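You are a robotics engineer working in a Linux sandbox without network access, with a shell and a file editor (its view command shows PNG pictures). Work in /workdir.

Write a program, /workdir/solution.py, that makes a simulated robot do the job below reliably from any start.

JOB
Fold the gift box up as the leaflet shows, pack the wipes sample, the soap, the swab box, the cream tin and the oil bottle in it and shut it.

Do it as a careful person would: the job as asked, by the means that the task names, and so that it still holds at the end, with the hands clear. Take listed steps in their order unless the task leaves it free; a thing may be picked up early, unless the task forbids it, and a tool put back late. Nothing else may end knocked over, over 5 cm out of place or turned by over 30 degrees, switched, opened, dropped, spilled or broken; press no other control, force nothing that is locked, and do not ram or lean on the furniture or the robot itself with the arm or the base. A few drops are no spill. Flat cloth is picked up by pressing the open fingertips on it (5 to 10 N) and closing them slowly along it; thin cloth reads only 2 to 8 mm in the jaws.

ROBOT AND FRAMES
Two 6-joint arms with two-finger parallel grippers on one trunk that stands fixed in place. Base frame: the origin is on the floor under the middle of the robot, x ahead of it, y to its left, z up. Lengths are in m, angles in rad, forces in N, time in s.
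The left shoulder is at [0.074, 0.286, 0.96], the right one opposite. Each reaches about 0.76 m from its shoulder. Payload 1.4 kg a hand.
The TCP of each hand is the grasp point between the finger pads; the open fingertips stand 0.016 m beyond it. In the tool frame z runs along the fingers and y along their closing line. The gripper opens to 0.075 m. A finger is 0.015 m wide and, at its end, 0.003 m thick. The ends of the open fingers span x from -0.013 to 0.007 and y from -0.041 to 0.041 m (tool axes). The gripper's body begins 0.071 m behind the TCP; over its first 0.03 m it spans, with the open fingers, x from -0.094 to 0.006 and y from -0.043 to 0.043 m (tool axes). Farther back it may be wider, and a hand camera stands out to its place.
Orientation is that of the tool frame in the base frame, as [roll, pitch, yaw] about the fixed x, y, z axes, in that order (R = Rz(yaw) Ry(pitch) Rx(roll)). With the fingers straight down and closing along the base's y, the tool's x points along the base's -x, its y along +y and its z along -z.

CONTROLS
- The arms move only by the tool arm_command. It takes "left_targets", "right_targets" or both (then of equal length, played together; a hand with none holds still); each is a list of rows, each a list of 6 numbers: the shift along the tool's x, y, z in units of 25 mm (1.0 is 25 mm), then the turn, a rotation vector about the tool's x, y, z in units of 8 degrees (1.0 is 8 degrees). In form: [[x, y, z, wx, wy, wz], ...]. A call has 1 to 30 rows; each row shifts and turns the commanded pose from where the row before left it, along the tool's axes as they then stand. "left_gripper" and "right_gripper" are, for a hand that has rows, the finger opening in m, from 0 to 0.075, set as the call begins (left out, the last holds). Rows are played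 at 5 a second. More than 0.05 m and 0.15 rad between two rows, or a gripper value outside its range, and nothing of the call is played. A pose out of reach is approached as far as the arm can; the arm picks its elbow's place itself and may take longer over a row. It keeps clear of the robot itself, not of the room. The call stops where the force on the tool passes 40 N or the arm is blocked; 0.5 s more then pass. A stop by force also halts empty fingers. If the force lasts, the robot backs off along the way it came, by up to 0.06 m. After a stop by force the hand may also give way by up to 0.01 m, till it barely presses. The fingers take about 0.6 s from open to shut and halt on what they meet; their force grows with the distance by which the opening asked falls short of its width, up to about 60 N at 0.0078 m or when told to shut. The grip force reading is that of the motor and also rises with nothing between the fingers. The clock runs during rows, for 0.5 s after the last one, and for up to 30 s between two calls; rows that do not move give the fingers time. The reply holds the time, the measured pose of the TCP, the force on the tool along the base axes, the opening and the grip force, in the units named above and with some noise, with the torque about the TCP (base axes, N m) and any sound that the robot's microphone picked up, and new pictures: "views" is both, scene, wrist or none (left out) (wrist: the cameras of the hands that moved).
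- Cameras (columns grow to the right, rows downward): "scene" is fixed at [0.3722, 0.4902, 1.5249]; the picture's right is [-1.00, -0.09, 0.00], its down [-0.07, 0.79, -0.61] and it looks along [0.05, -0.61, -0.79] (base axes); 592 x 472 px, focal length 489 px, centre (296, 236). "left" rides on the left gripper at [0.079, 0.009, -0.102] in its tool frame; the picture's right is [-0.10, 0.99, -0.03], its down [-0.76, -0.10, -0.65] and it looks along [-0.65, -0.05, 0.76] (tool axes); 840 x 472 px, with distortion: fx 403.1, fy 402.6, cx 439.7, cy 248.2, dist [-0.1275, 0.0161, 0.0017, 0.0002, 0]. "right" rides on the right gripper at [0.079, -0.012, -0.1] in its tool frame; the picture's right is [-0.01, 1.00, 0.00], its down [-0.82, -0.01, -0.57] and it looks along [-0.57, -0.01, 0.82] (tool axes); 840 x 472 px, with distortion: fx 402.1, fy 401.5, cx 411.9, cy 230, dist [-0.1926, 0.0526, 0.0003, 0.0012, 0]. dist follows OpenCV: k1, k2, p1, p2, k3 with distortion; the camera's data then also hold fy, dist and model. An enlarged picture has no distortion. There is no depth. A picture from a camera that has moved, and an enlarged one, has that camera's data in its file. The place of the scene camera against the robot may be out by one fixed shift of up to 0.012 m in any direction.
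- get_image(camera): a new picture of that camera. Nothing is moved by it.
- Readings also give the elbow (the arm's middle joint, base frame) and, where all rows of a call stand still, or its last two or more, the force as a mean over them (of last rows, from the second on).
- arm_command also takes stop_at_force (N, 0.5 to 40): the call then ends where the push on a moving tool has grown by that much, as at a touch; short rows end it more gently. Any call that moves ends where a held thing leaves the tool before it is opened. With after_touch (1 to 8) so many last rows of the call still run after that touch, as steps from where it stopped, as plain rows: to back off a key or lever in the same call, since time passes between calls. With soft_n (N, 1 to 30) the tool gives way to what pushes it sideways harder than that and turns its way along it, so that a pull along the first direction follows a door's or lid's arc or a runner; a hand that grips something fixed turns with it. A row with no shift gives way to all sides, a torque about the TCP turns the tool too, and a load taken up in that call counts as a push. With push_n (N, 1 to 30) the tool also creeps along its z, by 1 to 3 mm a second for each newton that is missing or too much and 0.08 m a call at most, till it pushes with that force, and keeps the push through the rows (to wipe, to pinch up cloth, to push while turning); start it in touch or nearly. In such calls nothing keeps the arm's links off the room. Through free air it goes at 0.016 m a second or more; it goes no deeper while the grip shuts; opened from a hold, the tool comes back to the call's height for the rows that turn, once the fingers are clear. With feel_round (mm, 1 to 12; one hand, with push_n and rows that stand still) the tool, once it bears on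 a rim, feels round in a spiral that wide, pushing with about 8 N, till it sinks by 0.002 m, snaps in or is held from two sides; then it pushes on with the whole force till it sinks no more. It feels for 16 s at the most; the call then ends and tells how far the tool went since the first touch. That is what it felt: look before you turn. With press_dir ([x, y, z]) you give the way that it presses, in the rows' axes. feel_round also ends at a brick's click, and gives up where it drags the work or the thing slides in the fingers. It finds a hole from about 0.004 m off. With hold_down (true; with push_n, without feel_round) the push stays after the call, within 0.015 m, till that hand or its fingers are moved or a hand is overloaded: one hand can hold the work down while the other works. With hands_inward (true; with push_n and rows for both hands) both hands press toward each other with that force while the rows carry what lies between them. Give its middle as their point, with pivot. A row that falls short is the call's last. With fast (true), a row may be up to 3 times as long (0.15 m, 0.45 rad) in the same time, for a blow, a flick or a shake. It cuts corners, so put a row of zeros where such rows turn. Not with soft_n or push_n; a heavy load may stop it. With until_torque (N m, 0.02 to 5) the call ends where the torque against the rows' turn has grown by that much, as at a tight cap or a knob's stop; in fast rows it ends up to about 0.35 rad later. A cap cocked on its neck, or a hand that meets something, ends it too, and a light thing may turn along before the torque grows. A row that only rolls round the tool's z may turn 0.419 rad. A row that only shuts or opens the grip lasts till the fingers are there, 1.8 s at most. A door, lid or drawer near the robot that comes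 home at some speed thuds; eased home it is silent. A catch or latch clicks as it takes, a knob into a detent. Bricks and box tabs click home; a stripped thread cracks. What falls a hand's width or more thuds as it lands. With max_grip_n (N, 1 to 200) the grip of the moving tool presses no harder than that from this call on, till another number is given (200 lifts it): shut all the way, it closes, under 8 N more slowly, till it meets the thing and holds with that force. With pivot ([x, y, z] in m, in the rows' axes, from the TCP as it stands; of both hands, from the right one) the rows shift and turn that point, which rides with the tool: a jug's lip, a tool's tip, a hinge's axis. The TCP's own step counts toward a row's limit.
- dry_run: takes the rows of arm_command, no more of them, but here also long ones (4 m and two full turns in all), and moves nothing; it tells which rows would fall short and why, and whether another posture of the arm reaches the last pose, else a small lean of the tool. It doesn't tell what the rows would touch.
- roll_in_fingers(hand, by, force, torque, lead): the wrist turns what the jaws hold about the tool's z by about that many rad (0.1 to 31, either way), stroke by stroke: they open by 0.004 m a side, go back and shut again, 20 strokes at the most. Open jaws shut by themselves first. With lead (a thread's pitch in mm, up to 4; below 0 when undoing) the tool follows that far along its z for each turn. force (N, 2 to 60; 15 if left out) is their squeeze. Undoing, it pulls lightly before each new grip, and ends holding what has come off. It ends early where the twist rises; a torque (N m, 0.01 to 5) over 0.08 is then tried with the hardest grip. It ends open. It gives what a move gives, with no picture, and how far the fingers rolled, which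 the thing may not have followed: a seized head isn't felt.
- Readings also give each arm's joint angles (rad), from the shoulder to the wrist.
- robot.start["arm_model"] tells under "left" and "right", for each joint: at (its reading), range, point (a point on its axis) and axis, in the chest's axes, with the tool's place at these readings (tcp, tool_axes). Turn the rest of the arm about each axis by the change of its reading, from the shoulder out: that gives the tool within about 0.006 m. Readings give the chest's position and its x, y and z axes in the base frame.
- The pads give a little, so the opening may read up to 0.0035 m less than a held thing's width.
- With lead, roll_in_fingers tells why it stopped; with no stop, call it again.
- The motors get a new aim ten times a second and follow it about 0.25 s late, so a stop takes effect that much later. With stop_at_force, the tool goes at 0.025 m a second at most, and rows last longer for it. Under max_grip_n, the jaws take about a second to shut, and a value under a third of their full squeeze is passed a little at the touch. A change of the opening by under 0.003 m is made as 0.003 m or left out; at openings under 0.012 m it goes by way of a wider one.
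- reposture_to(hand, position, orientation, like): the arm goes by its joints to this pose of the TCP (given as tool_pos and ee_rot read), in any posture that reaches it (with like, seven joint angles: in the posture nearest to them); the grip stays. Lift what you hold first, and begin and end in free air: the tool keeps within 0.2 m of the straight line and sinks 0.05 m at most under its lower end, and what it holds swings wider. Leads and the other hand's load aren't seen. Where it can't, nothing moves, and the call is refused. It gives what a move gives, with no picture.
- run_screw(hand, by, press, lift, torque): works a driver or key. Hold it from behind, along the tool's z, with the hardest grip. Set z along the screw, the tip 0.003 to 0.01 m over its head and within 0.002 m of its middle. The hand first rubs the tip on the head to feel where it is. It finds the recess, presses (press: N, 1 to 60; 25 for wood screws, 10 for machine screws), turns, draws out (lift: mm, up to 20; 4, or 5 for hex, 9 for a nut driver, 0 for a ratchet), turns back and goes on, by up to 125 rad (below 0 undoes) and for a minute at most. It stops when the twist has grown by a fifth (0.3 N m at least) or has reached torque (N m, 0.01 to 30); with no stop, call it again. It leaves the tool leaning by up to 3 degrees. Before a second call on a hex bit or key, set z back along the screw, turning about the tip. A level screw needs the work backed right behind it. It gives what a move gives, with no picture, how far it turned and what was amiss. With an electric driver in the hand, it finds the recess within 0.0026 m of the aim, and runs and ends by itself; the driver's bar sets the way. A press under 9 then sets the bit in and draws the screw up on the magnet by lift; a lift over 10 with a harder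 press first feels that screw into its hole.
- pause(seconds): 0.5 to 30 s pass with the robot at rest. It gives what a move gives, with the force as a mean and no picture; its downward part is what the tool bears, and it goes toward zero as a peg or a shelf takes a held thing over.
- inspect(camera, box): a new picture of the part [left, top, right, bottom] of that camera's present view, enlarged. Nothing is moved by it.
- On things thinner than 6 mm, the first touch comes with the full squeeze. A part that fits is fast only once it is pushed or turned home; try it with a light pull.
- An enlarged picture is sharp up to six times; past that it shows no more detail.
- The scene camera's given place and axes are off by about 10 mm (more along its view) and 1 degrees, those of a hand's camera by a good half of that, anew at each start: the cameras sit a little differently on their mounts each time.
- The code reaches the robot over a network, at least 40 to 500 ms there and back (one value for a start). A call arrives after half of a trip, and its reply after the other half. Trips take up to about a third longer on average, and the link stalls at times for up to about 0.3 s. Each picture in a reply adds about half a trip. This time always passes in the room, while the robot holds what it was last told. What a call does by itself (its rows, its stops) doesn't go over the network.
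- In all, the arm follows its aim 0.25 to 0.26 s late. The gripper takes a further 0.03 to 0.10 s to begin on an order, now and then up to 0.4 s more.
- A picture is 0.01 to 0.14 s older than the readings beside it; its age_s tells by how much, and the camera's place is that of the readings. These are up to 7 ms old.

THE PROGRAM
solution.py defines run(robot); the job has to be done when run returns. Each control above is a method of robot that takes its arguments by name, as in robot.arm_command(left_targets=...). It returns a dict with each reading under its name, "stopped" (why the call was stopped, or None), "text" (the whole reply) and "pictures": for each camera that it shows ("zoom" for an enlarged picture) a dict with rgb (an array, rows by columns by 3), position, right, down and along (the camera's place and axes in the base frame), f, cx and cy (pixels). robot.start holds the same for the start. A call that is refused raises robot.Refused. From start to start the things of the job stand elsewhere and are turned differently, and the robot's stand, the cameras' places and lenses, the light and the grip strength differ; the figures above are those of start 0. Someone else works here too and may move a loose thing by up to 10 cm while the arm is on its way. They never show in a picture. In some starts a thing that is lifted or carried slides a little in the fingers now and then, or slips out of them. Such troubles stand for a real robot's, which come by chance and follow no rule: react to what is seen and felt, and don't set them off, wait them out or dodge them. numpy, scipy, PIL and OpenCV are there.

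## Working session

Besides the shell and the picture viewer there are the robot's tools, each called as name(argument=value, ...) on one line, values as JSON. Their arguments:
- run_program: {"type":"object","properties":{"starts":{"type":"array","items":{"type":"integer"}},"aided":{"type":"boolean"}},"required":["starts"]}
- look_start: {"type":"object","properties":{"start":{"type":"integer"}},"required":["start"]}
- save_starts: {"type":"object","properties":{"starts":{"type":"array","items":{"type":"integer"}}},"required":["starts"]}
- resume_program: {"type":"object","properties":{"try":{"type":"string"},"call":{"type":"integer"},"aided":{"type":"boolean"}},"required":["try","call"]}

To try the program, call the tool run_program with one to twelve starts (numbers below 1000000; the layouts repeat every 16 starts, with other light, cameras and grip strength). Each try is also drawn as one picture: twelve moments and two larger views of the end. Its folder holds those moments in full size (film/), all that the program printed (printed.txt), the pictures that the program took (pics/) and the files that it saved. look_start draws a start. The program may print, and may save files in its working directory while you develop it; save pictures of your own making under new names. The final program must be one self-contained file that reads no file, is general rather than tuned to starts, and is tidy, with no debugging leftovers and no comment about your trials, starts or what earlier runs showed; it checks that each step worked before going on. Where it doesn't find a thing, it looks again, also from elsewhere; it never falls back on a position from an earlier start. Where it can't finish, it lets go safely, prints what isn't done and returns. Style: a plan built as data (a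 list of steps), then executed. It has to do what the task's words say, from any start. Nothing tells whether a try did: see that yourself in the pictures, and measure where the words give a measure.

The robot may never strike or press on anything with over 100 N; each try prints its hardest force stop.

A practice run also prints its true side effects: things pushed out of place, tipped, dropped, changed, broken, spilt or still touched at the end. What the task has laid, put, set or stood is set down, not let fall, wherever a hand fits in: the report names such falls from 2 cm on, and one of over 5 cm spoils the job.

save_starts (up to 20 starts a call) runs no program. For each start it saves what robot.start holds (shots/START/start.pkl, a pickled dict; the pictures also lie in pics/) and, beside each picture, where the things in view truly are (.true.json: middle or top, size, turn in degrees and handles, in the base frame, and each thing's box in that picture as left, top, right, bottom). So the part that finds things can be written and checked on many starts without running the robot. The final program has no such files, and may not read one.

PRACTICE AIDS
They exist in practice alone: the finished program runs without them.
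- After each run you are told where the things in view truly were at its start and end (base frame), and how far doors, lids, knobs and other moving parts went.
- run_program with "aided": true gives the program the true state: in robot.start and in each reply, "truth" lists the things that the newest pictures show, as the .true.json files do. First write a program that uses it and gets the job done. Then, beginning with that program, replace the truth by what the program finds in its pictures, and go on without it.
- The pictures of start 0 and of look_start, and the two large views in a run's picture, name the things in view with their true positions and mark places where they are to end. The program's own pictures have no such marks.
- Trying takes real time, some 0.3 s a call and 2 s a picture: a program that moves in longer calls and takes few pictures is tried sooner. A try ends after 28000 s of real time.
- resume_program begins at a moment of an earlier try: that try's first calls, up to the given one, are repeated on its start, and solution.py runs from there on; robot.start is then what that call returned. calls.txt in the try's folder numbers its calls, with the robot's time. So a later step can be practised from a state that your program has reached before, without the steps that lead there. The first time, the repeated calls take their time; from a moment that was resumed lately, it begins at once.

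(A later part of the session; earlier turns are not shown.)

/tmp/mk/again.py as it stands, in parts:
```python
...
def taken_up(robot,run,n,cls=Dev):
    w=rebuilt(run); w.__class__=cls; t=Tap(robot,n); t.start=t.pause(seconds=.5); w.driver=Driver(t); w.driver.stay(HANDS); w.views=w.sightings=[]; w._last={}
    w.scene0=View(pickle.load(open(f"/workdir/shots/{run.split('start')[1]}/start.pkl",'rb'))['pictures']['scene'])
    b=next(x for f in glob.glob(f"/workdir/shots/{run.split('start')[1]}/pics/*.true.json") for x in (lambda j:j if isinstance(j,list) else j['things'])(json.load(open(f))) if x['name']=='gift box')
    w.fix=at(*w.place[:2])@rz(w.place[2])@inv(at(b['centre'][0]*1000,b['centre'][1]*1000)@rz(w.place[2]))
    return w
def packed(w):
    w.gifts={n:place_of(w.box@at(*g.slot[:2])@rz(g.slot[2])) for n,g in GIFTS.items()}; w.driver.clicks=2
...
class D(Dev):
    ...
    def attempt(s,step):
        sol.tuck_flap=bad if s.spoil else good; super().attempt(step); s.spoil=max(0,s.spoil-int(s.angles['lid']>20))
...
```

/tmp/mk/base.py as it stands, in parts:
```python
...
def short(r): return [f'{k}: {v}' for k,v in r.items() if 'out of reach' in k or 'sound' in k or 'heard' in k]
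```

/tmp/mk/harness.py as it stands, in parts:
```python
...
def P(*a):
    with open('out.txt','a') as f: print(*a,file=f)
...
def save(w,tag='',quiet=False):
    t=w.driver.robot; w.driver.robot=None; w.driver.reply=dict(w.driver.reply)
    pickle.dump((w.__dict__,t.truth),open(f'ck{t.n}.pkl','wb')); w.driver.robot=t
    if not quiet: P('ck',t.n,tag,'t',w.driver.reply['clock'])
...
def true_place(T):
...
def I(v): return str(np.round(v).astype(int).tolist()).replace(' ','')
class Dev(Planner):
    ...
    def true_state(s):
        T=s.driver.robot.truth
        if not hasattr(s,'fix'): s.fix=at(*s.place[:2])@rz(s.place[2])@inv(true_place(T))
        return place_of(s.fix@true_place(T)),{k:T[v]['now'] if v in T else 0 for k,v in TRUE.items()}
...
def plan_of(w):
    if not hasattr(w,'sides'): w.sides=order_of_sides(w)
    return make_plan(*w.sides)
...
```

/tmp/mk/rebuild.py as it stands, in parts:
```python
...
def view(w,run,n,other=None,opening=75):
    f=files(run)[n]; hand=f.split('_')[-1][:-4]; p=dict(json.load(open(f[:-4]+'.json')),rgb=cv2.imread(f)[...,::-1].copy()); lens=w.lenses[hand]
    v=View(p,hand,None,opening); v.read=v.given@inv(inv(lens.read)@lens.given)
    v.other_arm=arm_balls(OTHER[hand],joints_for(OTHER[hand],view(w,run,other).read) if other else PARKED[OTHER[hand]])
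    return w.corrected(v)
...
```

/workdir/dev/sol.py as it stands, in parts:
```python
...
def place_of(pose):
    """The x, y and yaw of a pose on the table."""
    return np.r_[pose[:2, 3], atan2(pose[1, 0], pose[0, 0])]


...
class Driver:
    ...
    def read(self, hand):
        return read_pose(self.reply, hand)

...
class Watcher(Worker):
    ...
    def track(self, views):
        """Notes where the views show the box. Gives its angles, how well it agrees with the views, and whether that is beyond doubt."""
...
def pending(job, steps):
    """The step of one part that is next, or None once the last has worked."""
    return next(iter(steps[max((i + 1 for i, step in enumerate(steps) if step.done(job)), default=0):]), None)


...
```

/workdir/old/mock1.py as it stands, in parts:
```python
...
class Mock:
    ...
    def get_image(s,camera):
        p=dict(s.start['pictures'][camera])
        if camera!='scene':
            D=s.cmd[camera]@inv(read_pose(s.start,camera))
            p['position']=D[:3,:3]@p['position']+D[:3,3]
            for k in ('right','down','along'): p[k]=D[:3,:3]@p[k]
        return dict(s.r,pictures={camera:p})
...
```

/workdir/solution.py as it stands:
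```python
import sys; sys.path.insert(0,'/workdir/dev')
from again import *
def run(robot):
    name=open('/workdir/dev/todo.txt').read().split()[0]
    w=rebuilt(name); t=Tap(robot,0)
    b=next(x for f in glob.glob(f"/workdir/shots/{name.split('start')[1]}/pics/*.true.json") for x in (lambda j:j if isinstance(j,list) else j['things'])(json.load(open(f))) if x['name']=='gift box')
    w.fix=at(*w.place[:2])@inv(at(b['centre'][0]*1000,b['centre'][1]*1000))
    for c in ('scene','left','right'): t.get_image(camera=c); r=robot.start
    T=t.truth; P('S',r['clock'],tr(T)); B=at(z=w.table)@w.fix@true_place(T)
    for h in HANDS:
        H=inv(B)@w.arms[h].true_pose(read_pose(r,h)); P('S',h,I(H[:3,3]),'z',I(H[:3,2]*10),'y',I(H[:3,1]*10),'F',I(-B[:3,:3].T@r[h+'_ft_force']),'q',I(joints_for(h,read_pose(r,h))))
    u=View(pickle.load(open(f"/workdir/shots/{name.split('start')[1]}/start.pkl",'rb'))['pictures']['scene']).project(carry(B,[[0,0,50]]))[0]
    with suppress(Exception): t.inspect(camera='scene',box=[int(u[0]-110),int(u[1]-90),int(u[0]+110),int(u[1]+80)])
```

```bash
cd /workdir; cat dev/rebuild.py; cat dev/harness.py | cut -c1-260; paste <(grep get_image runs/133_start183/calls.txt | awk '{print $1}' | tail -48) <(ls runs/133_start183/pics | grep png | sort -n | tail -48) | tr '\n\t' ' :'
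```

```text
"""state of an unaided try, rebuilt from its pictures"""
import sys,json; sys.path.insert(0,'/workdir/dev')
from harness import *
class Stub:
    Refused=Exception
    def __init__(s,start): s.start=start
def files(run): return {int(os.path.basename(f).split('_')[0]):f for f in glob.glob(f'/workdir/runs/{run}/pics/*.png') if 'scene' not in f and '000_' not in f[-14:][:5]}
def view(w,run,n,other=None,opening=75):
    f=files(run)[n]; hand=f.split('_')[-1][:-4]; p=dict(json.load(open(f[:-4]+'.json')),rgb=cv2.imread(f)[...,::-1].copy()); lens=w.lenses[hand]
    v=View(p,hand,None,opening); v.read=v.given@inv(inv(lens.read)@lens.given)
    v.other_arm=arm_balls(OTHER[hand],joints_for(OTHER[hand],view(w,run,other).read) if other else PARKED[OTHER[hand]])
    return w.corrected(v)
def rebuilt(run):
    f=f'/workdir/runs/{run}/state.pkl'
    w=Dev(Stub(pickle.load(open(f"/workdir/shots/{run.split('start')[1]}/start.pkl",'rb'))))
    if os.path.exists(f): w.__dict__.update(pickle.load(open(f,'rb'))); return w
    F=files(run); ns=[n for n in sorted(F) if n]; k=next(i for i,n in enumerate(ns) if 'right' in F[n])-8
    scene=[View(w.driver.robot.start['pictures']['scene'])]; v=view(w,run,ns[k-1])
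    for veer,place in product((0,-20,20,-40,40),(find_blank(scene,w.table)[0],find_blank([v],w.table)[0])):
        found=camera_on_blank(v,inv(w.on_table(place)@at(y=50)@rz(veer)@at(y=-50))@v.pose,90)
        if found: w.place=place_of(v.pose@inv(found[0])); break
    o=''
    for i,n in enumerate(ns[k:k+26]):
        v=view(w,run,n); c=len(w.sightings)
        if i<16 and i%8>4: w.views.append(v)
        else: w.note_blank(v); o+=v.hand[0]+str(len(w.sightings)-c)+' '
    w.map_table(); print(o,w.place,w.table,w.gifts,*[w.arms[h].errors for h in HANDS],sep='\n')
    pickle.dump({k:v for k,v in w.__dict__.items() if k not in('driver','views')},open(f,'wb')); return w
if __name__=='__main__':
    for r in sys.argv[1:]: rebuilt(r)
import sys,pickle,glob,time,os
sys.path.insert(0,'/workdir/dev')
import sol
from sol import *
np.set_printoptions(precision=1,suppress=True,linewidth=170)
TRUE={n:'gift box '+{'flap':'lid flap','left wing':'left lid wing','right wing':'right lid wing'}.get(n,n) for n in FLAT}
SH={n:''.join(w[0] for w in n.split()) if ' ' in n else n for n in FLAT}
def P(*a):
    with open('out.txt','a') as f: print(*a,file=f)
def load(run):
    out=[]
    with open(glob.glob(f"/workdir/runs/{run if '_' in run else run+'*'}/log.pkl")[0],'rb') as f:
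        while True:
            try: out.append(pickle.load(f))
            except EOFError: return out
def tr(d):
    s=' '.join(f"{SH[k]}={d[v]['now']:.0f}" for k,v in TRUE.items() if v in d and abs(d[v]['now'])>1.5); b=d.get('gift box')
    return (f"box {np.round(np.array(b['centre'])*1000).astype(int)} {b['yaw']:.0f} "+(f"tilt {b['tilt']} " if b['tilt'] else '') if b else '')+s
class Tap:
    def __init__(s,robot,n=0):
        s.r=robot; s.start=robot.start; s.Refused=robot.Refused; s.n=n; s.truth={}; s.note('start',{},robot.start)
    def note(s,name,kw,r):
        if 'heard' in r: P('  heard',r['heard'])
        for t in r.get('truth') or []: s.truth[t['name']]=dict(t,_n=s.n)
        with open('log.pkl','ab') as f: pickle.dump(dict(n=s.n,name=name,kw=kw,r=dict(r,pictures={k:dict(p,rgb=cv2.imencode('.jpg',np.uint8(p['rgb']))[1]) for k,p in (r.get('pictures') or {}).items()})),f)
    def __getattr__(s,name):
        if name.startswith('__'): raise AttributeError(name)
        def f(**kw):
            r=getattr(s.r,name)(**kw); s.n+=1; s.note(name,kw,r); return r
        return f
def save(w,tag='',quiet=False):
    t=w.driver.robot; w.driver.robot=None; w.driver.reply=dict(w.driver.reply)
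    pickle.dump((w.__dict__,t.truth),open(f'ck{t.n}.pkl','wb')); w.driver.robot=t
    if not quiet: P('ck',t.n,tag,'t',w.driver.reply['clock'])
def ck(run,n=None,cls=None):
    f=sorted(glob.glob(f"/workdir/runs/{run if '_' in run else run+'*'}/ck{n or '*'}.pkl"),key=os.path.getmtime)[0]
    w=object.__new__(cls or Worker); w.__dict__,w.truth0=pickle.load(open(f,'rb')); w.feared={}; return w
def restore(robot,run,n,cls=None):
    w=ck(run,n,cls); w.driver.robot=Tap(robot,n); w.driver.robot.truth={**w.truth0,**({} if hasattr(type(robot),'mock') else w.driver.robot.truth)}; return w

def true_place(T):
    b=T['gift box']; c=np.array(b['centre'])*1000; yaw=b['yaw']
    v=[]
    for k in ('front wall','back wall','left side','right side'):
        t=T.get(TRUE[k])
        if t and t.get('_n')==b.get('_n'):
            d=np.array(t['pivot'])*1000-c; h=PANELS[k].hinge; v.append((wrap(atan2(d[1],d[0])-atan2(h[1],h[0])-yaw),norm(np.array(h))**2))
    if v: yaw+=np.clip(sum(a*b for a,b in v)/(sum(b for a,b in v)+80**2),-.5,.5)
    return at(c[0],c[1],0)@rz(yaw)

def _get(v): return dict(v.__dict__,rgb=cv2.imencode('.png',v.rgb,[cv2.IMWRITE_PNG_COMPRESSION,1])[1])
def _set(v,d): v.__dict__.update(d); v.other_arm=np.r_[[v.other_arm[2]]*6,v.other_arm] if d.get('other_arm') is not None and len(v.other_arm)==19 else d.get('other_arm'); v.rgb=v.rgb if v.rgb.ndim==3 else cv2.imdecode(v.rgb,1)
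View.__getstate__,View.__setstate__=_get,_set
def short(A,B={}): return ' '.join(f'{SH[k]}={v:.0f}' for k,v in A.items() if abs(v-B.get(k,0))>2.5)
def I(v): return str(np.round(v).astype(int).tolist()).replace(' ','')
class Dev(Planner):
    """aided: the box comes from the truth. lines: S step, T trouble, rest indented"""
    aided=True; shots=(); i=0
    def true_state(s):
        T=s.driver.robot.truth
        if not hasattr(s,'fix'): s.fix=at(*s.place[:2])@rz(s.place[2])@inv(true_place(T))
        return place_of(s.fix@true_place(T)),{k:T[v]['now'] if v in T else 0 for k,v in TRUE.items()}
    def zoom(s,pts=None):
        v=s.scene0; u=v.project(carry(s.box,box_points(s.angles) if pts is None else pts)); lo,hi=u.min(0)-14,u.max(0)+14
        with suppress(s.driver.robot.Refused): s.driver.robot.inspect(camera='scene',box=[int(max(0,lo[0])),int(max(0,lo[1])),int(min(v.rgb.shape[1],hi[0])),int(min(v.rgb.shape[0],hi[1]))])
    def survey(s):
        s.scene0=View(s.driver.robot.start['pictures']['scene']); super().survey()
        P('S survey',I(s.place),round(s.table,1),len(s.sightings),len(s.gifts))
        if s.driver.robot.truth: s.true_state()
        save(s); s.views=s.sightings=[]
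    def track(s,views):
        T=s.driver.robot.truth; rec=dict(n=s.driver.robot.n,views=views,table=s.table,place=s.place,angles=dict(s.angles),expected=dict(s.expected),gifts=dict(s.gifts))
        out=A,ag,sure=super().track(views); rec['found']=s.place,A; e=''
        if T:
            p,B=rec['true']=s.true_state(); rec['stale']=[n for n in FLAT if T.get(TRUE[n],{}).get('_n',-1)<rec['n']-2]; rec['tilt']=T['gift box']['tilt']
            e=f"err {I(wrap(s.place-p))} {short({k:A[k]-B[k] for k in A if abs(A[k]-B[k])>4})}"
        P('  look',rec['n'],len(views),f'{ag:.2f}','' if sure else 'UNSURE',e)
        with open('looks.pkl','ab') as f: pickle.dump(rec,f)
        return out
    def confirm_box(s,hand):
        p=s.place; super().confirm_box(hand); P('  hover',np.round(s.place-p,1))
    def confirm(s,name,hand):
        try: super().confirm(name,hand)
        finally:
            t=s.driver.robot.truth.get(name)
            if t: P('  gift',name,I(s.gifts.get(name,[0])),'true',I(place_of(s.fix@at(*np.array(t['centre'][:2])*1000)@rz(t['yaw']))),t['tilt'],t['foot_top_z'])
    def say(s,hand,tag='',key=None):
        d=s.driver; r=d.reply; H=inv(s.box)@s.arms[hand].true_pose(d.read(hand)); F=-s.box[:3,:3].T@r.get(hand+'_mean force',r[hand+'_ft_force'])
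        e=f"d{I(H[:3,3]-key.pose[:3,3])} {norm(to_vector(inv(H)@key.pose)[3:]):.0f}deg"; T=d.robot.truth; ch=[]
        if T:
            now={k:T[v]['now'] for k,v in TRUE.items() if v in T}; last=getattr(s,'_last',{}); b=T['gift box']; now['box']=(*np.round(np.array(b['centre'])*1000).astype(int).tolist(),int(b['yaw']),b['tilt'])
            ch=[k for k in now if k not in last or np.abs(np.subtract(now[k],last[k])).max()>1.1]; s._last={**last,**{k:now[k] for k in ch}}
        P(' ',d.robot.n,tag,hand[0],e,'F'+I(F),f"o{d.opening(hand):.1f} g{r[hand+'_grip_force']:.0f}",*[f"{SH[k]}={now[k]:.0f}" if k!='box' else I(now[k]) for k in ch if last])
    def do(s,m,frame):
        s.i+=1
        if m.unless and m.unless(s): return
        try: super().do(m,frame)
        finally:
            for p in (m,m.together):
                if p and not m.arrive: s.say(p.hand,s.i,p.keys[-1].placed(inv(s.box)@frame))
        if s.i in s.shots: s.zoom()
    def make_way(s,moves,frame):
        s.i=-1; k=moves[1 if len(moves)>1 and moves[1].hand==moves[0].hand else 0].keys[-1]
        P('  way',moves[0].hand,I(k.pose[:3,3]),'z',I(k.pose[:3,2]*10),'y',I(k.pose[:3,1]*10),'q',I(s.arms[moves[0].hand].joints(frame@k.pose))); super().make_way(moves,frame)
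    def slide_for(s,*a):
        t=time.time(); m,way=super().slide_for(*a); P('M slide',m[0].hand,I(s.place),'->',I(place_of(way[-1])),f'{time.time()-t:.0f}s'); return m,way
    def put_aside(s,name,k,**kw):
        a=s.gifts[name]; super().put_aside(name,k,**kw); P('M aside',name,I(a),I(s.gifts[name]))
    def attempt(s,step):
        A=dict(s.angles); n=s.driver.robot.n; super().attempt(step); save(s,quiet=True)
        P(f"S {n}-{s.driver.robot.n} {SH.get(step.part,step.part)} {step.what.split()[0]} {I(s.place)} {short(s.angles,A)}{'' if step.done(s) else ' FAILED'}")
def _print(*a):
    if a[0].startswith('  '): P('T',*a)
sol.print=_print
def resume(robot,run,n,cls=Dev):
    w=restore(robot,run,n,cls); w._last={}; w.missed={}; w.views=w.sightings=[]; return w
def plan_of(w):
    if not hasattr(w,'sides'): w.sides=order_of_sides(w)
    return make_plan(*w.sides)
def go(w,first=0,last=None):
    t=time.time(); plan=plan_of(w)[first:last]
    try: execute(w,plan)
    except Lost as e: P('T lost',e)
    w.park(); P('S end',[p.part for p in plan[:1]],'clock',w.driver.reply['clock'],'real',round(time.time()-t),'cpu',round(time.process_time()),'MB',__import__('resource').getrusage(0).ru_maxrss//1000)
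SP=(0,180)
def resume_any(robot,cks):
    """cks: {run: n}; picks the one whose box is where robot.start shows it"""
    r=robot.start; T={t['name']:t for t in r['truth']}
    def off(run):
        U=ck(run,cks[run],Dev).truth0
        return norm(np.subtract(U['gift box']['centre'],T['gift box']['centre']))
    run=min(cks,key=off); w=resume(robot,run,cks[run]); w.cramped=False; w.__dict__.setdefault('trims',{h:np.zeros(3) for h in HANDS}); return w
870:938_right.png 873:941_left.png 906:975_left.png 907:976_right.png 912:981_left.png 913:982_right.png 918:987_left.png 949:1019_left.png 950:1020_right.png 953:1023_left.png 984:1055_left.png 985:1056_right.png 990:1061_left.png 991:1062_right.png 994:1065_left.png 1029:1101_left.png 1030:1102_right.png 1035:1107_left.png 1036:1108_right.png 1039:1111_left.png 1072:1144_left.png 1073:1145_right.png 1078:1150_left.png 1079:1151_right.png 1082:1155_left.png 1115:1188_left.png 1116:1189_right.png 1119:1192_left.png 1152:1226_left.png 1153:1227_right.png 1160:1235_left.png 1161:1236_right.png 1164:1239_left.png 1196:1272_left.png 1197:1273_right.png 1202:1278_left.png 1235:1311_left.png 1236:1312_right.png 1241:1317_left.png 1242:1318_right.png 1247:1323_left.png 1281:1358_left.png 1282:1359_right.png 1287:1364_left.png 1288:1365_right.png 1293:1370_left.png 1327:1405_left.png 1328:1406_right.png 
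```

```bash
cd /workdir && (nohup python dev/rebuild.py 133_start183 > /tmp/rb.txt 2>&1 &) ; cat > dev/again2.py <<'E'
import sys; sys.path.insert(0,'/workdir/dev')
from again import *
RUN='133_start183'
def run(robot):
    L=open('/workdir/dev/todo.txt').read().split('\n')
    spoil,dy,dz,tries=map(int,L[0].split()); P('#',L[0])
    w=taken_up(robot,RUN,870,D); w.driver.robot.get_image(camera='scene')
    p,A=w.true_state(); w.place=p; usual={**dict.fromkeys(FLAT,90.),'back wall':45,'lid':5,'flap':62,'left wing':96,'right wing':96}
    w.angles={k:A[k] or usual[k] for k in A}; P('true',I(p),short(A))
    w.angles,_,_=w.track([view(w,RUN,937,938),view(w,RUN,938,937)]); packed(w); w.sides=HANDS; P('seen',I(w.place),short(w.angles),w.table)
    T=w.driver.robot.truth
    for n in GIFTS:
        if n in T: P(n,I(place_of(inv(true_place(T))@at(*np.array(T[n]['centre'][:2])*1000)@rz(T[n]['yaw']))))
    save(w); w.spoil,w.dy=spoil,dy; w.table+=dz; w.shots=(7,8,9,10)
    steps=[s for s in plan_of(w) if s.part=='lid']
    for _ in range(tries):
        step=pending(w,steps)
        if step: w.attempt(step)
E
cp dev/again2.py solution.py; echo "0 0 0 2" > dev/todo.txt; ls runs/133_start183/pics/93[78]*
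```

```text
runs/133_start183/pics/937_left.json
runs/133_start183/pics/937_left.png
runs/133_start183/pics/938_right.json
runs/133_start183/pics/938_right.png
```

resume_program(try="133_start183", call=870, aided=true)

```text
start 183: the program ran to its end; ended at 2354 s after 44 calls; force stops 0; side effects: none; picture: runs/135_start183/film.png
truly, at the start (base frame, m): gift box middle [0.452, 0.218, 0.734], turned -97.0 degrees; wipes sample middle [0.459, -0.239, 0.744], turned -92.0 degrees; gift box inside top [0.454, 0.218, 0.736], turned -97.0 degrees; soap middle [0.592, -0.1, 0.743], turned -77.0 degrees; swab box middle [0.286, -0.206, 0.742], turned 82.0 degrees; cream tin middle [0.323, -0.095, 0.742], turned 174.0 degrees; oil bottle middle [0.348, -0.021, 0.742], turned 66.0 degrees; gift box front wall middle [0.366, 0.228, 0.734], turned to -0.1 degrees (shut 90.0, open 0.0); gift box wall top middle [0.34, 0.231, 0.734], turned to 0.0 degrees (shut 90.0, open 0.0); gift box inner wall middle [0.315, 0.234, 0.734], turned to 0.0 degrees (shut 90.0, open 0.0); gift box right front ear middle [0.347, 0.085, 0.734], turned to -0.0 degrees (shut 90.0, open 0.0); gift box right side middle [0.435, 0.075, 0.734], turned to -0.0 degrees (shut 90.0, open 0.0); gift box back wall middle [0.538, 0.208, 0.734], turned to -0.0 degrees (shut 90.0, open 0.0); gift box right back ear middle [0.521, 0.065, 0.734], turned to 0.0 degrees (shut 90.0, open 0.0); gift box left front ear middle [0.38, 0.371, 0.734], turned to -0.0 degrees (shut 90.0, open 0.0); gift box left side middle [0.469, 0.361, 0.734], turned to -0.0 degrees (shut 90.0, open 0.0)
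truly, at the end (base frame, m): gift box middle [0.445, 0.044, 0.734], turned 20.0 degrees; gift box inside top [0.445, 0.046, 0.736], turned 20.0 degrees; gift box wall top middle [0.466, -0.014, 0.779], turned to 88.4 degrees (shut 90.0, open 0.0); gift box front wall middle [0.467, -0.017, 0.757], turned to 89.3 degrees (shut 90.0, open 0.0); gift box inner wall middle [0.464, -0.01, 0.757], turned to 90.8 degrees (shut 90.0, open 0.0); gift box lid flap middle [0.463, -0.006, 0.754], turned to 83.8 degrees (shut 90.0, open 0.0); gift box lid middle [0.443, 0.051, 0.776], turned to 95.7 degrees (shut 90.0, open 0.0); gift box right front ear middle [0.553, 0.018, 0.757], turned to 89.6 degrees (shut 90.0, open 0.0); gift box left lid wing middle [0.334, 0.01, 0.759], turned to 91.4 degrees (shut 90.0, open 0.0); gift box left side middle [0.331, 0.003, 0.757], turned to 89.8 degrees (shut 90.0, open 0.0); gift box right lid wing middle [0.552, 0.088, 0.759], turned to 96.2 degrees (shut 90.0, open 0.0); gift box back wall middle [0.423, 0.105, 0.757], turned to 87.4 degrees (shut 90.0, open 0.0); gift box right side middle [0.56, 0.085, 0.757], turned to 89.8 degrees (shut 90.0, open 0.0); gift box leaflet middle [0.809, -0.065, 0.865], turned -97.0 degrees
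truly, parts that move: gift box front wall turns from 90 (shut) to 0 (open) degrees: -0.1 at the start, -0.1 to 90.8 on the way, 89.3 at the end; gift box wall top turns from 90 (shut) to 0 (open) degrees: 0 at the start, 0 to 97.9 on the way, 88.4 at the end; gift box inner wall turns from 90 (shut) to 0 (open) degrees: 0 at the start, 0 to 108.7 on the way, 90.8 at the end; gift box right front ear turns from 90 (shut) to 0 (open) degrees: -0 at the start, -0.8 to 158.2 on the way, 89.6 at the end; gift box right side turns from 90 (shut) to 0 (open) degrees: -0 at the start, -0 to 131.8 on the way, 89.8 at the end; gift box back wall turns from 90 (shut) to 0 (open) degrees: -0 at the start, -3.8 to 90.7 on the way, 87.4 at the end; gift box right back ear turns from 90 (shut) to 0 (open) degrees: 0 at the start, 0 to 157.7 on the way, 89.4 at the end; gift box left front ear turns from 90 (shut) to 0 (open) degrees: -0 at the start, -1.9 to 151.8 on the way, 89.6 at the end
```

```bash
cd /workdir && cp dev/sol_128.py solution.py; R=$(ls -t runs | head -1); echo $R; cat /tmp/rb.txt | cut -c1-200; cut -c1-200 runs/$R/out.txt; python dev/shutgeo.py $R; ls runs/$R/pics | grep png | sort -n | tr '\n' ' '
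```

```text
135_start183
l1 l1 l1 l1 l1 r1 r1 r1 r1 r1 r1 r1 r1 r1 r1 l1 l1 l1 l1 l1 
[444.5 218.9 -96.3]
732.9884307614418
{'wipes sample': array([ 453. , -236.1,  -90. ]), 'soap': array([584.5, -97.6, -75. ]), 'swab box': array([ 283. , -206.1,  -99. ]), 'oil bottle': array([343. , -21.1,  66. ]), 'cream tin': array([318
[ 0.7  0.9 -0.4  3.5 -2.  -3.3  3.1  2.6 -0.7  0.3 -0.5  0.1 -2.3  0.5  2.3 -0.2  0.2 -0.4]
[ 0.2  0.5  0.4 -0.3  0.5 -0.1 -3.2 -2.5  0.7 -0.3 -0.6  0.  -5.3  2.3  2.6 -0.2 -0.2 -0.3]
# 0 0 0 2
true [437,47,22] bw=46 flap=63 ls=89 lbe=91 lw=91 rs=90 rbe=91 rw=96
  look 874 2 0.82  err [2,-4,0] fw=89 wt=90 iw=90 lfe=90 rfe=90
seen [439,43,22] fw=89 wt=90 iw=90 bw=45 flap=64 ls=91 lfe=90 lbe=91 lw=91 rs=90 rfe=90 rbe=91 rw=97 732.9884307614418
wipes sample [-79,3,-91]
soap [-10,-22,179]
swab box [-4,31,179]
cream tin [74,34,115]
oil bottle [69,-21,1]
ck 874  t 2257.7
  way left [0,257,81] z [0,7,7] y [-10,0,0] q [22,23,38,27,-43,5]
  hover [-11.4   0.7   1.2]
  880 2 r d[-3,-2,-5] 2deg F[1,0,-14] o0.0 g43
  882 3 l d[-2,0,1] 1deg F[1,-2,-2] o74.9 g0 bw=91 lid=58 lbe=92
  883 4 r d[0,-1,-5] 1deg F[1,0,0] o0.0 g43
  886 5 l d[-1,0,-1] 1deg F[1,-1,-3] o75.0 g1 lid=60
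  886 5 r d[0,0,-1] 1deg F[0,0,0] o0.0 g43
  887 6 r d[4,0,6] 1deg F[0,1,0] o0.0 g43 flap=71
  888 7 l d[-2,-1,-1] 1deg F[2,-2,-2] o74.9 g1 flap=77
  888 7 r d[3,0,5] 0deg F[3,2,0] o0.0 g43
  894 8 l d[-1,-1,1] 2deg F[1,-3,-3] o74.9 g0 lid=58 flap=111 rfe=90
  894 8 r d[3,1,1] 3deg F[-3,2,1] o0.0 g43
  900 9 l d[-2,-2,9] 6deg F[3,-6,-10] o75.0 g0 lid=66 flap=104 [445,42,734,20,0]
  900 9 r d[0,-3,-4] 4deg F[0,4,4] o0.0 g43
  902 10 l d[3,7,-14] 3deg F[0,-2,-7] o75.0 g1 bw=88 lid=96 flap=84 lbe=90 rbe=89 [445,44,734,20,0]
  902 10 r d[-9,10,0] 1deg F[0,0,1] o0.0 g43
  907 11 l d[0,8,-9] 4deg F[0,-1,-17] o75.0 g1
  908 12 l d[13,6,-16] 1deg F[-2,1,1] o74.9 g0
  look 914 2 0.76  err [3,-1,0] flap=-13 lfe=90
S 874-914 lid shut [441,44,20] bw=91 lid=95 flap=71 rs=94
939_right.png 943_scene.png 946_left.png 958_zoom.png 964_zoom.png 970_zoom.png 972_zoom.png 982_left.png 983_right.png Traceback (most recent call last):
  File "/workdir/dev/shutgeo.py", line 22, in <module>
    for run in sys.argv[1:]: print(run,*geo(run),sep='\n')
                             ~~~~~^^^^^^^^^^^^^^^^^^^^^^^^
  File "/workdir/dev/shutgeo.py", line 16, in geo
    Hf,Hl=(inv(B)@w.arms[h].true_pose(read_pose(e['r'],h)) for h in (hf,hl))
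    ^^^^^
  File "/workdir/dev/shutgeo.py", line 16, in <genexpr>
    Hf,Hl=(inv(B)@w.arms[h].true_pose(read_pose(e['r'],h)) for h in (hf,hl))
                                      ~~~~~~~~~^^^^^^^^^^
  File "/workdir/dev/sol.py", line 238, in read_pose
    tool = at(*np.multiply(reply[hand + '_tool_pos'], 1000))
                           ~~~~~^^^^^^^^^^^^^^^^^^^^
KeyError: 'right_tool_pos'
```

```bash
cd /workdir && cmp solution.py runs/133_start183/solution.py && cmp solution.py runs/128_start184/solution.py && echo "solution.py is the tested file" && grep -n -E "^(import|from) " solution.py
python - <<'E'
import glob,cv2,numpy as np
rows=[]
for s in (176,180,182):
    fs=sorted(glob.glob(f'/workdir/runs/133_start{s}/pics/*.png'),key=lambda f:int(f.split('/')[-1].split('_')[0])); ns=[int(f.split('/')[-1].split('_')[0]) for f in fs]
    k=max(i for i in range(1,len(ns)) if ns[i]-ns[i-1]>14)
    row=[cv2.resize(np.uint8(255*(cv2.imread(f)/255.)**.7),(630,354),interpolation=cv2.INTER_AREA) for f in fs[k-4:k-1]]
    cv2.putText(row[0],str(s),(4,20),0,.7,(0,255,255),2); rows.append(np.hstack(row))
cv2.imwrite('/tmp/m.png',np.vstack(rows))
E
grep -c "left the tool" runs/128_start*/printed.txt runs/133_start*/printed.txt | grep -v ":0"; grep -B1 "left the tool" runs/128_start*/printed.txt runs/133_start*/printed.txt | grep -v trouble | grep -v '^--'; grep -c "^lid: shut" runs/128_start*/printed.txt runs/133_start*/printed.txt | grep -v ":1$"
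```

```text
solution.py is the tested file
6:import re
7:from contextlib import suppress
8:from dataclasses import dataclass, replace
9:from functools import partial
10:from itertools import product, takewhile
12:import cv2
13:import numpy as np
14:from scipy.optimize import least_squares
15:from scipy.sparse import csr_matrix
16:from scipy.sparse.csgraph import dijkstra
17:from scipy.spatial.transform import Rotation
runs/128_start190/printed.txt:1
runs/133_start177/printed.txt:1
runs/133_start180/printed.txt:1
runs/133_start181/printed.txt:1
runs/128_start190/printed.txt-oil bottle: pack it
runs/133_start177/printed.txt-front wall: tuck the inner wall in
runs/133_start180/printed.txt-swab box: pack it
runs/133_start181/printed.txt-cream tin: pack it
runs/128_start1145/printed.txt:2
runs/128_start185/printed.txt:3
runs/128_start189/printed.txt:2
runs/133_start176/printed.txt:2
runs/133_start181/printed.txt:0
runs/133_start183/printed.txt:11
```

View /tmp/m.png

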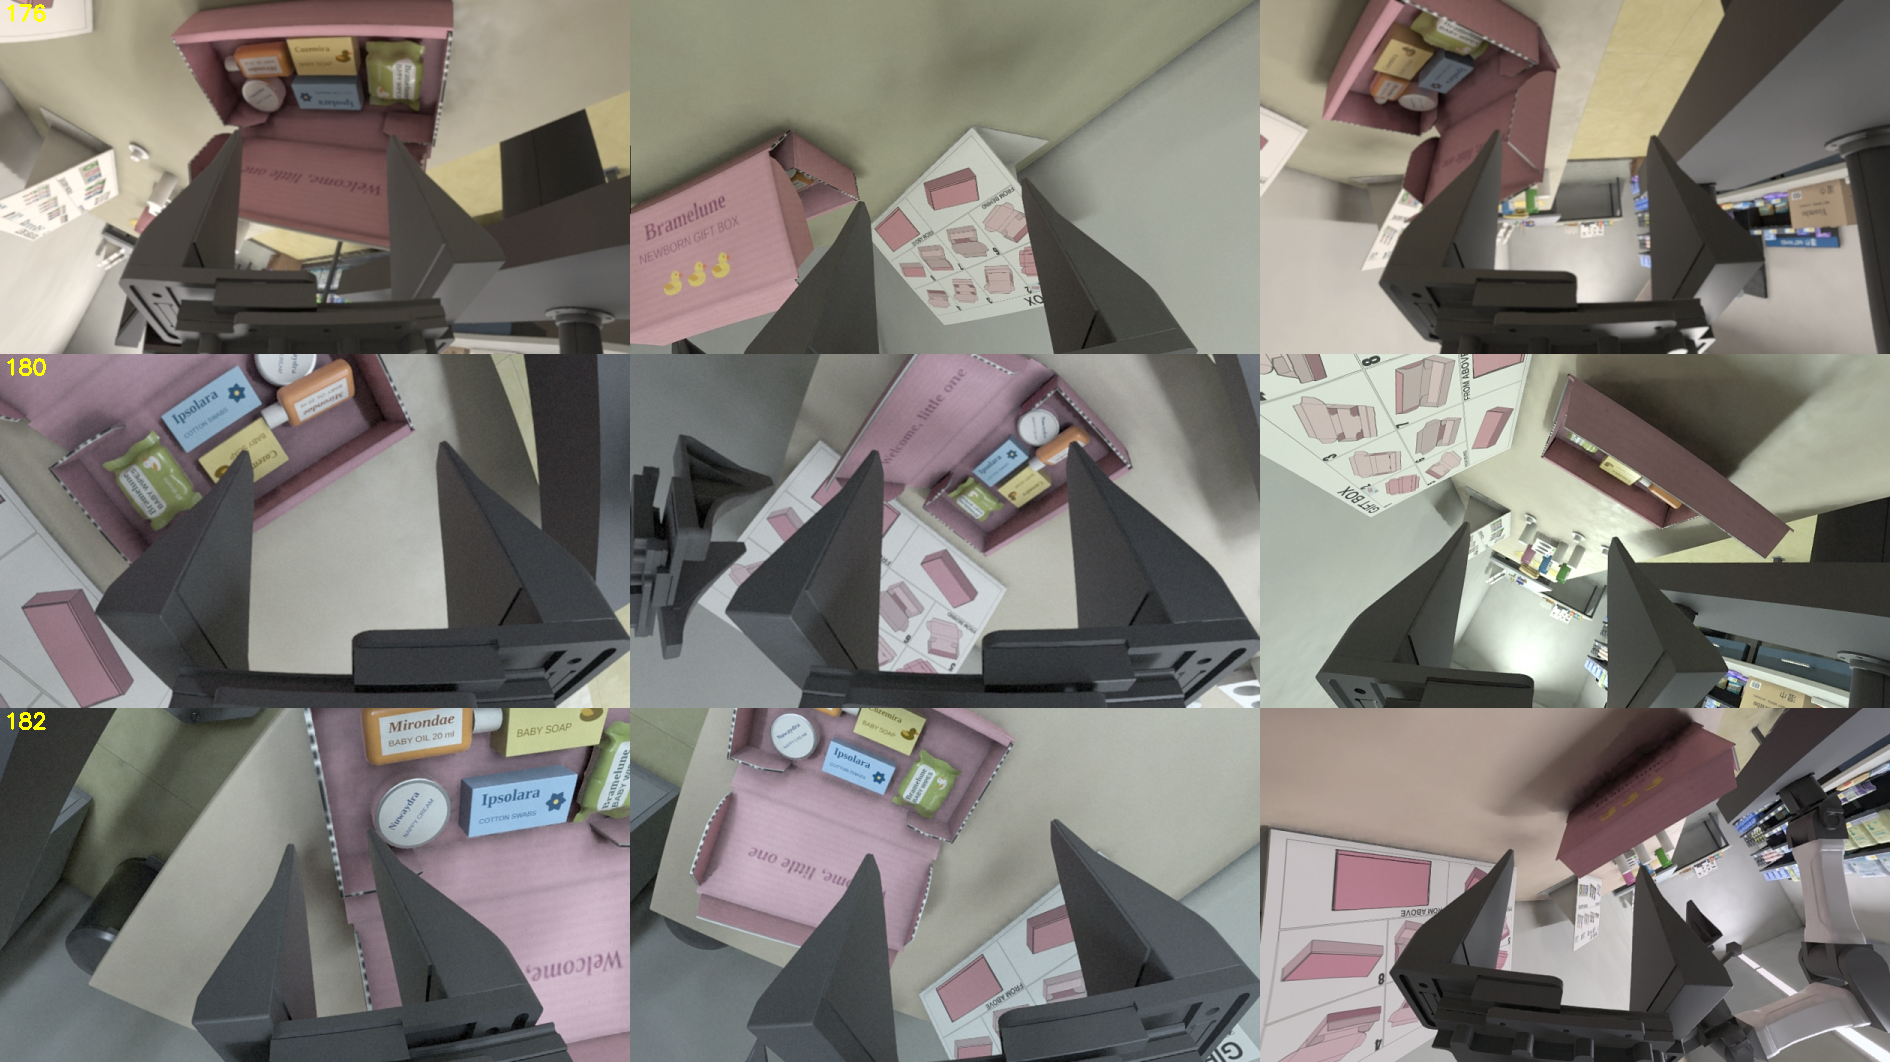

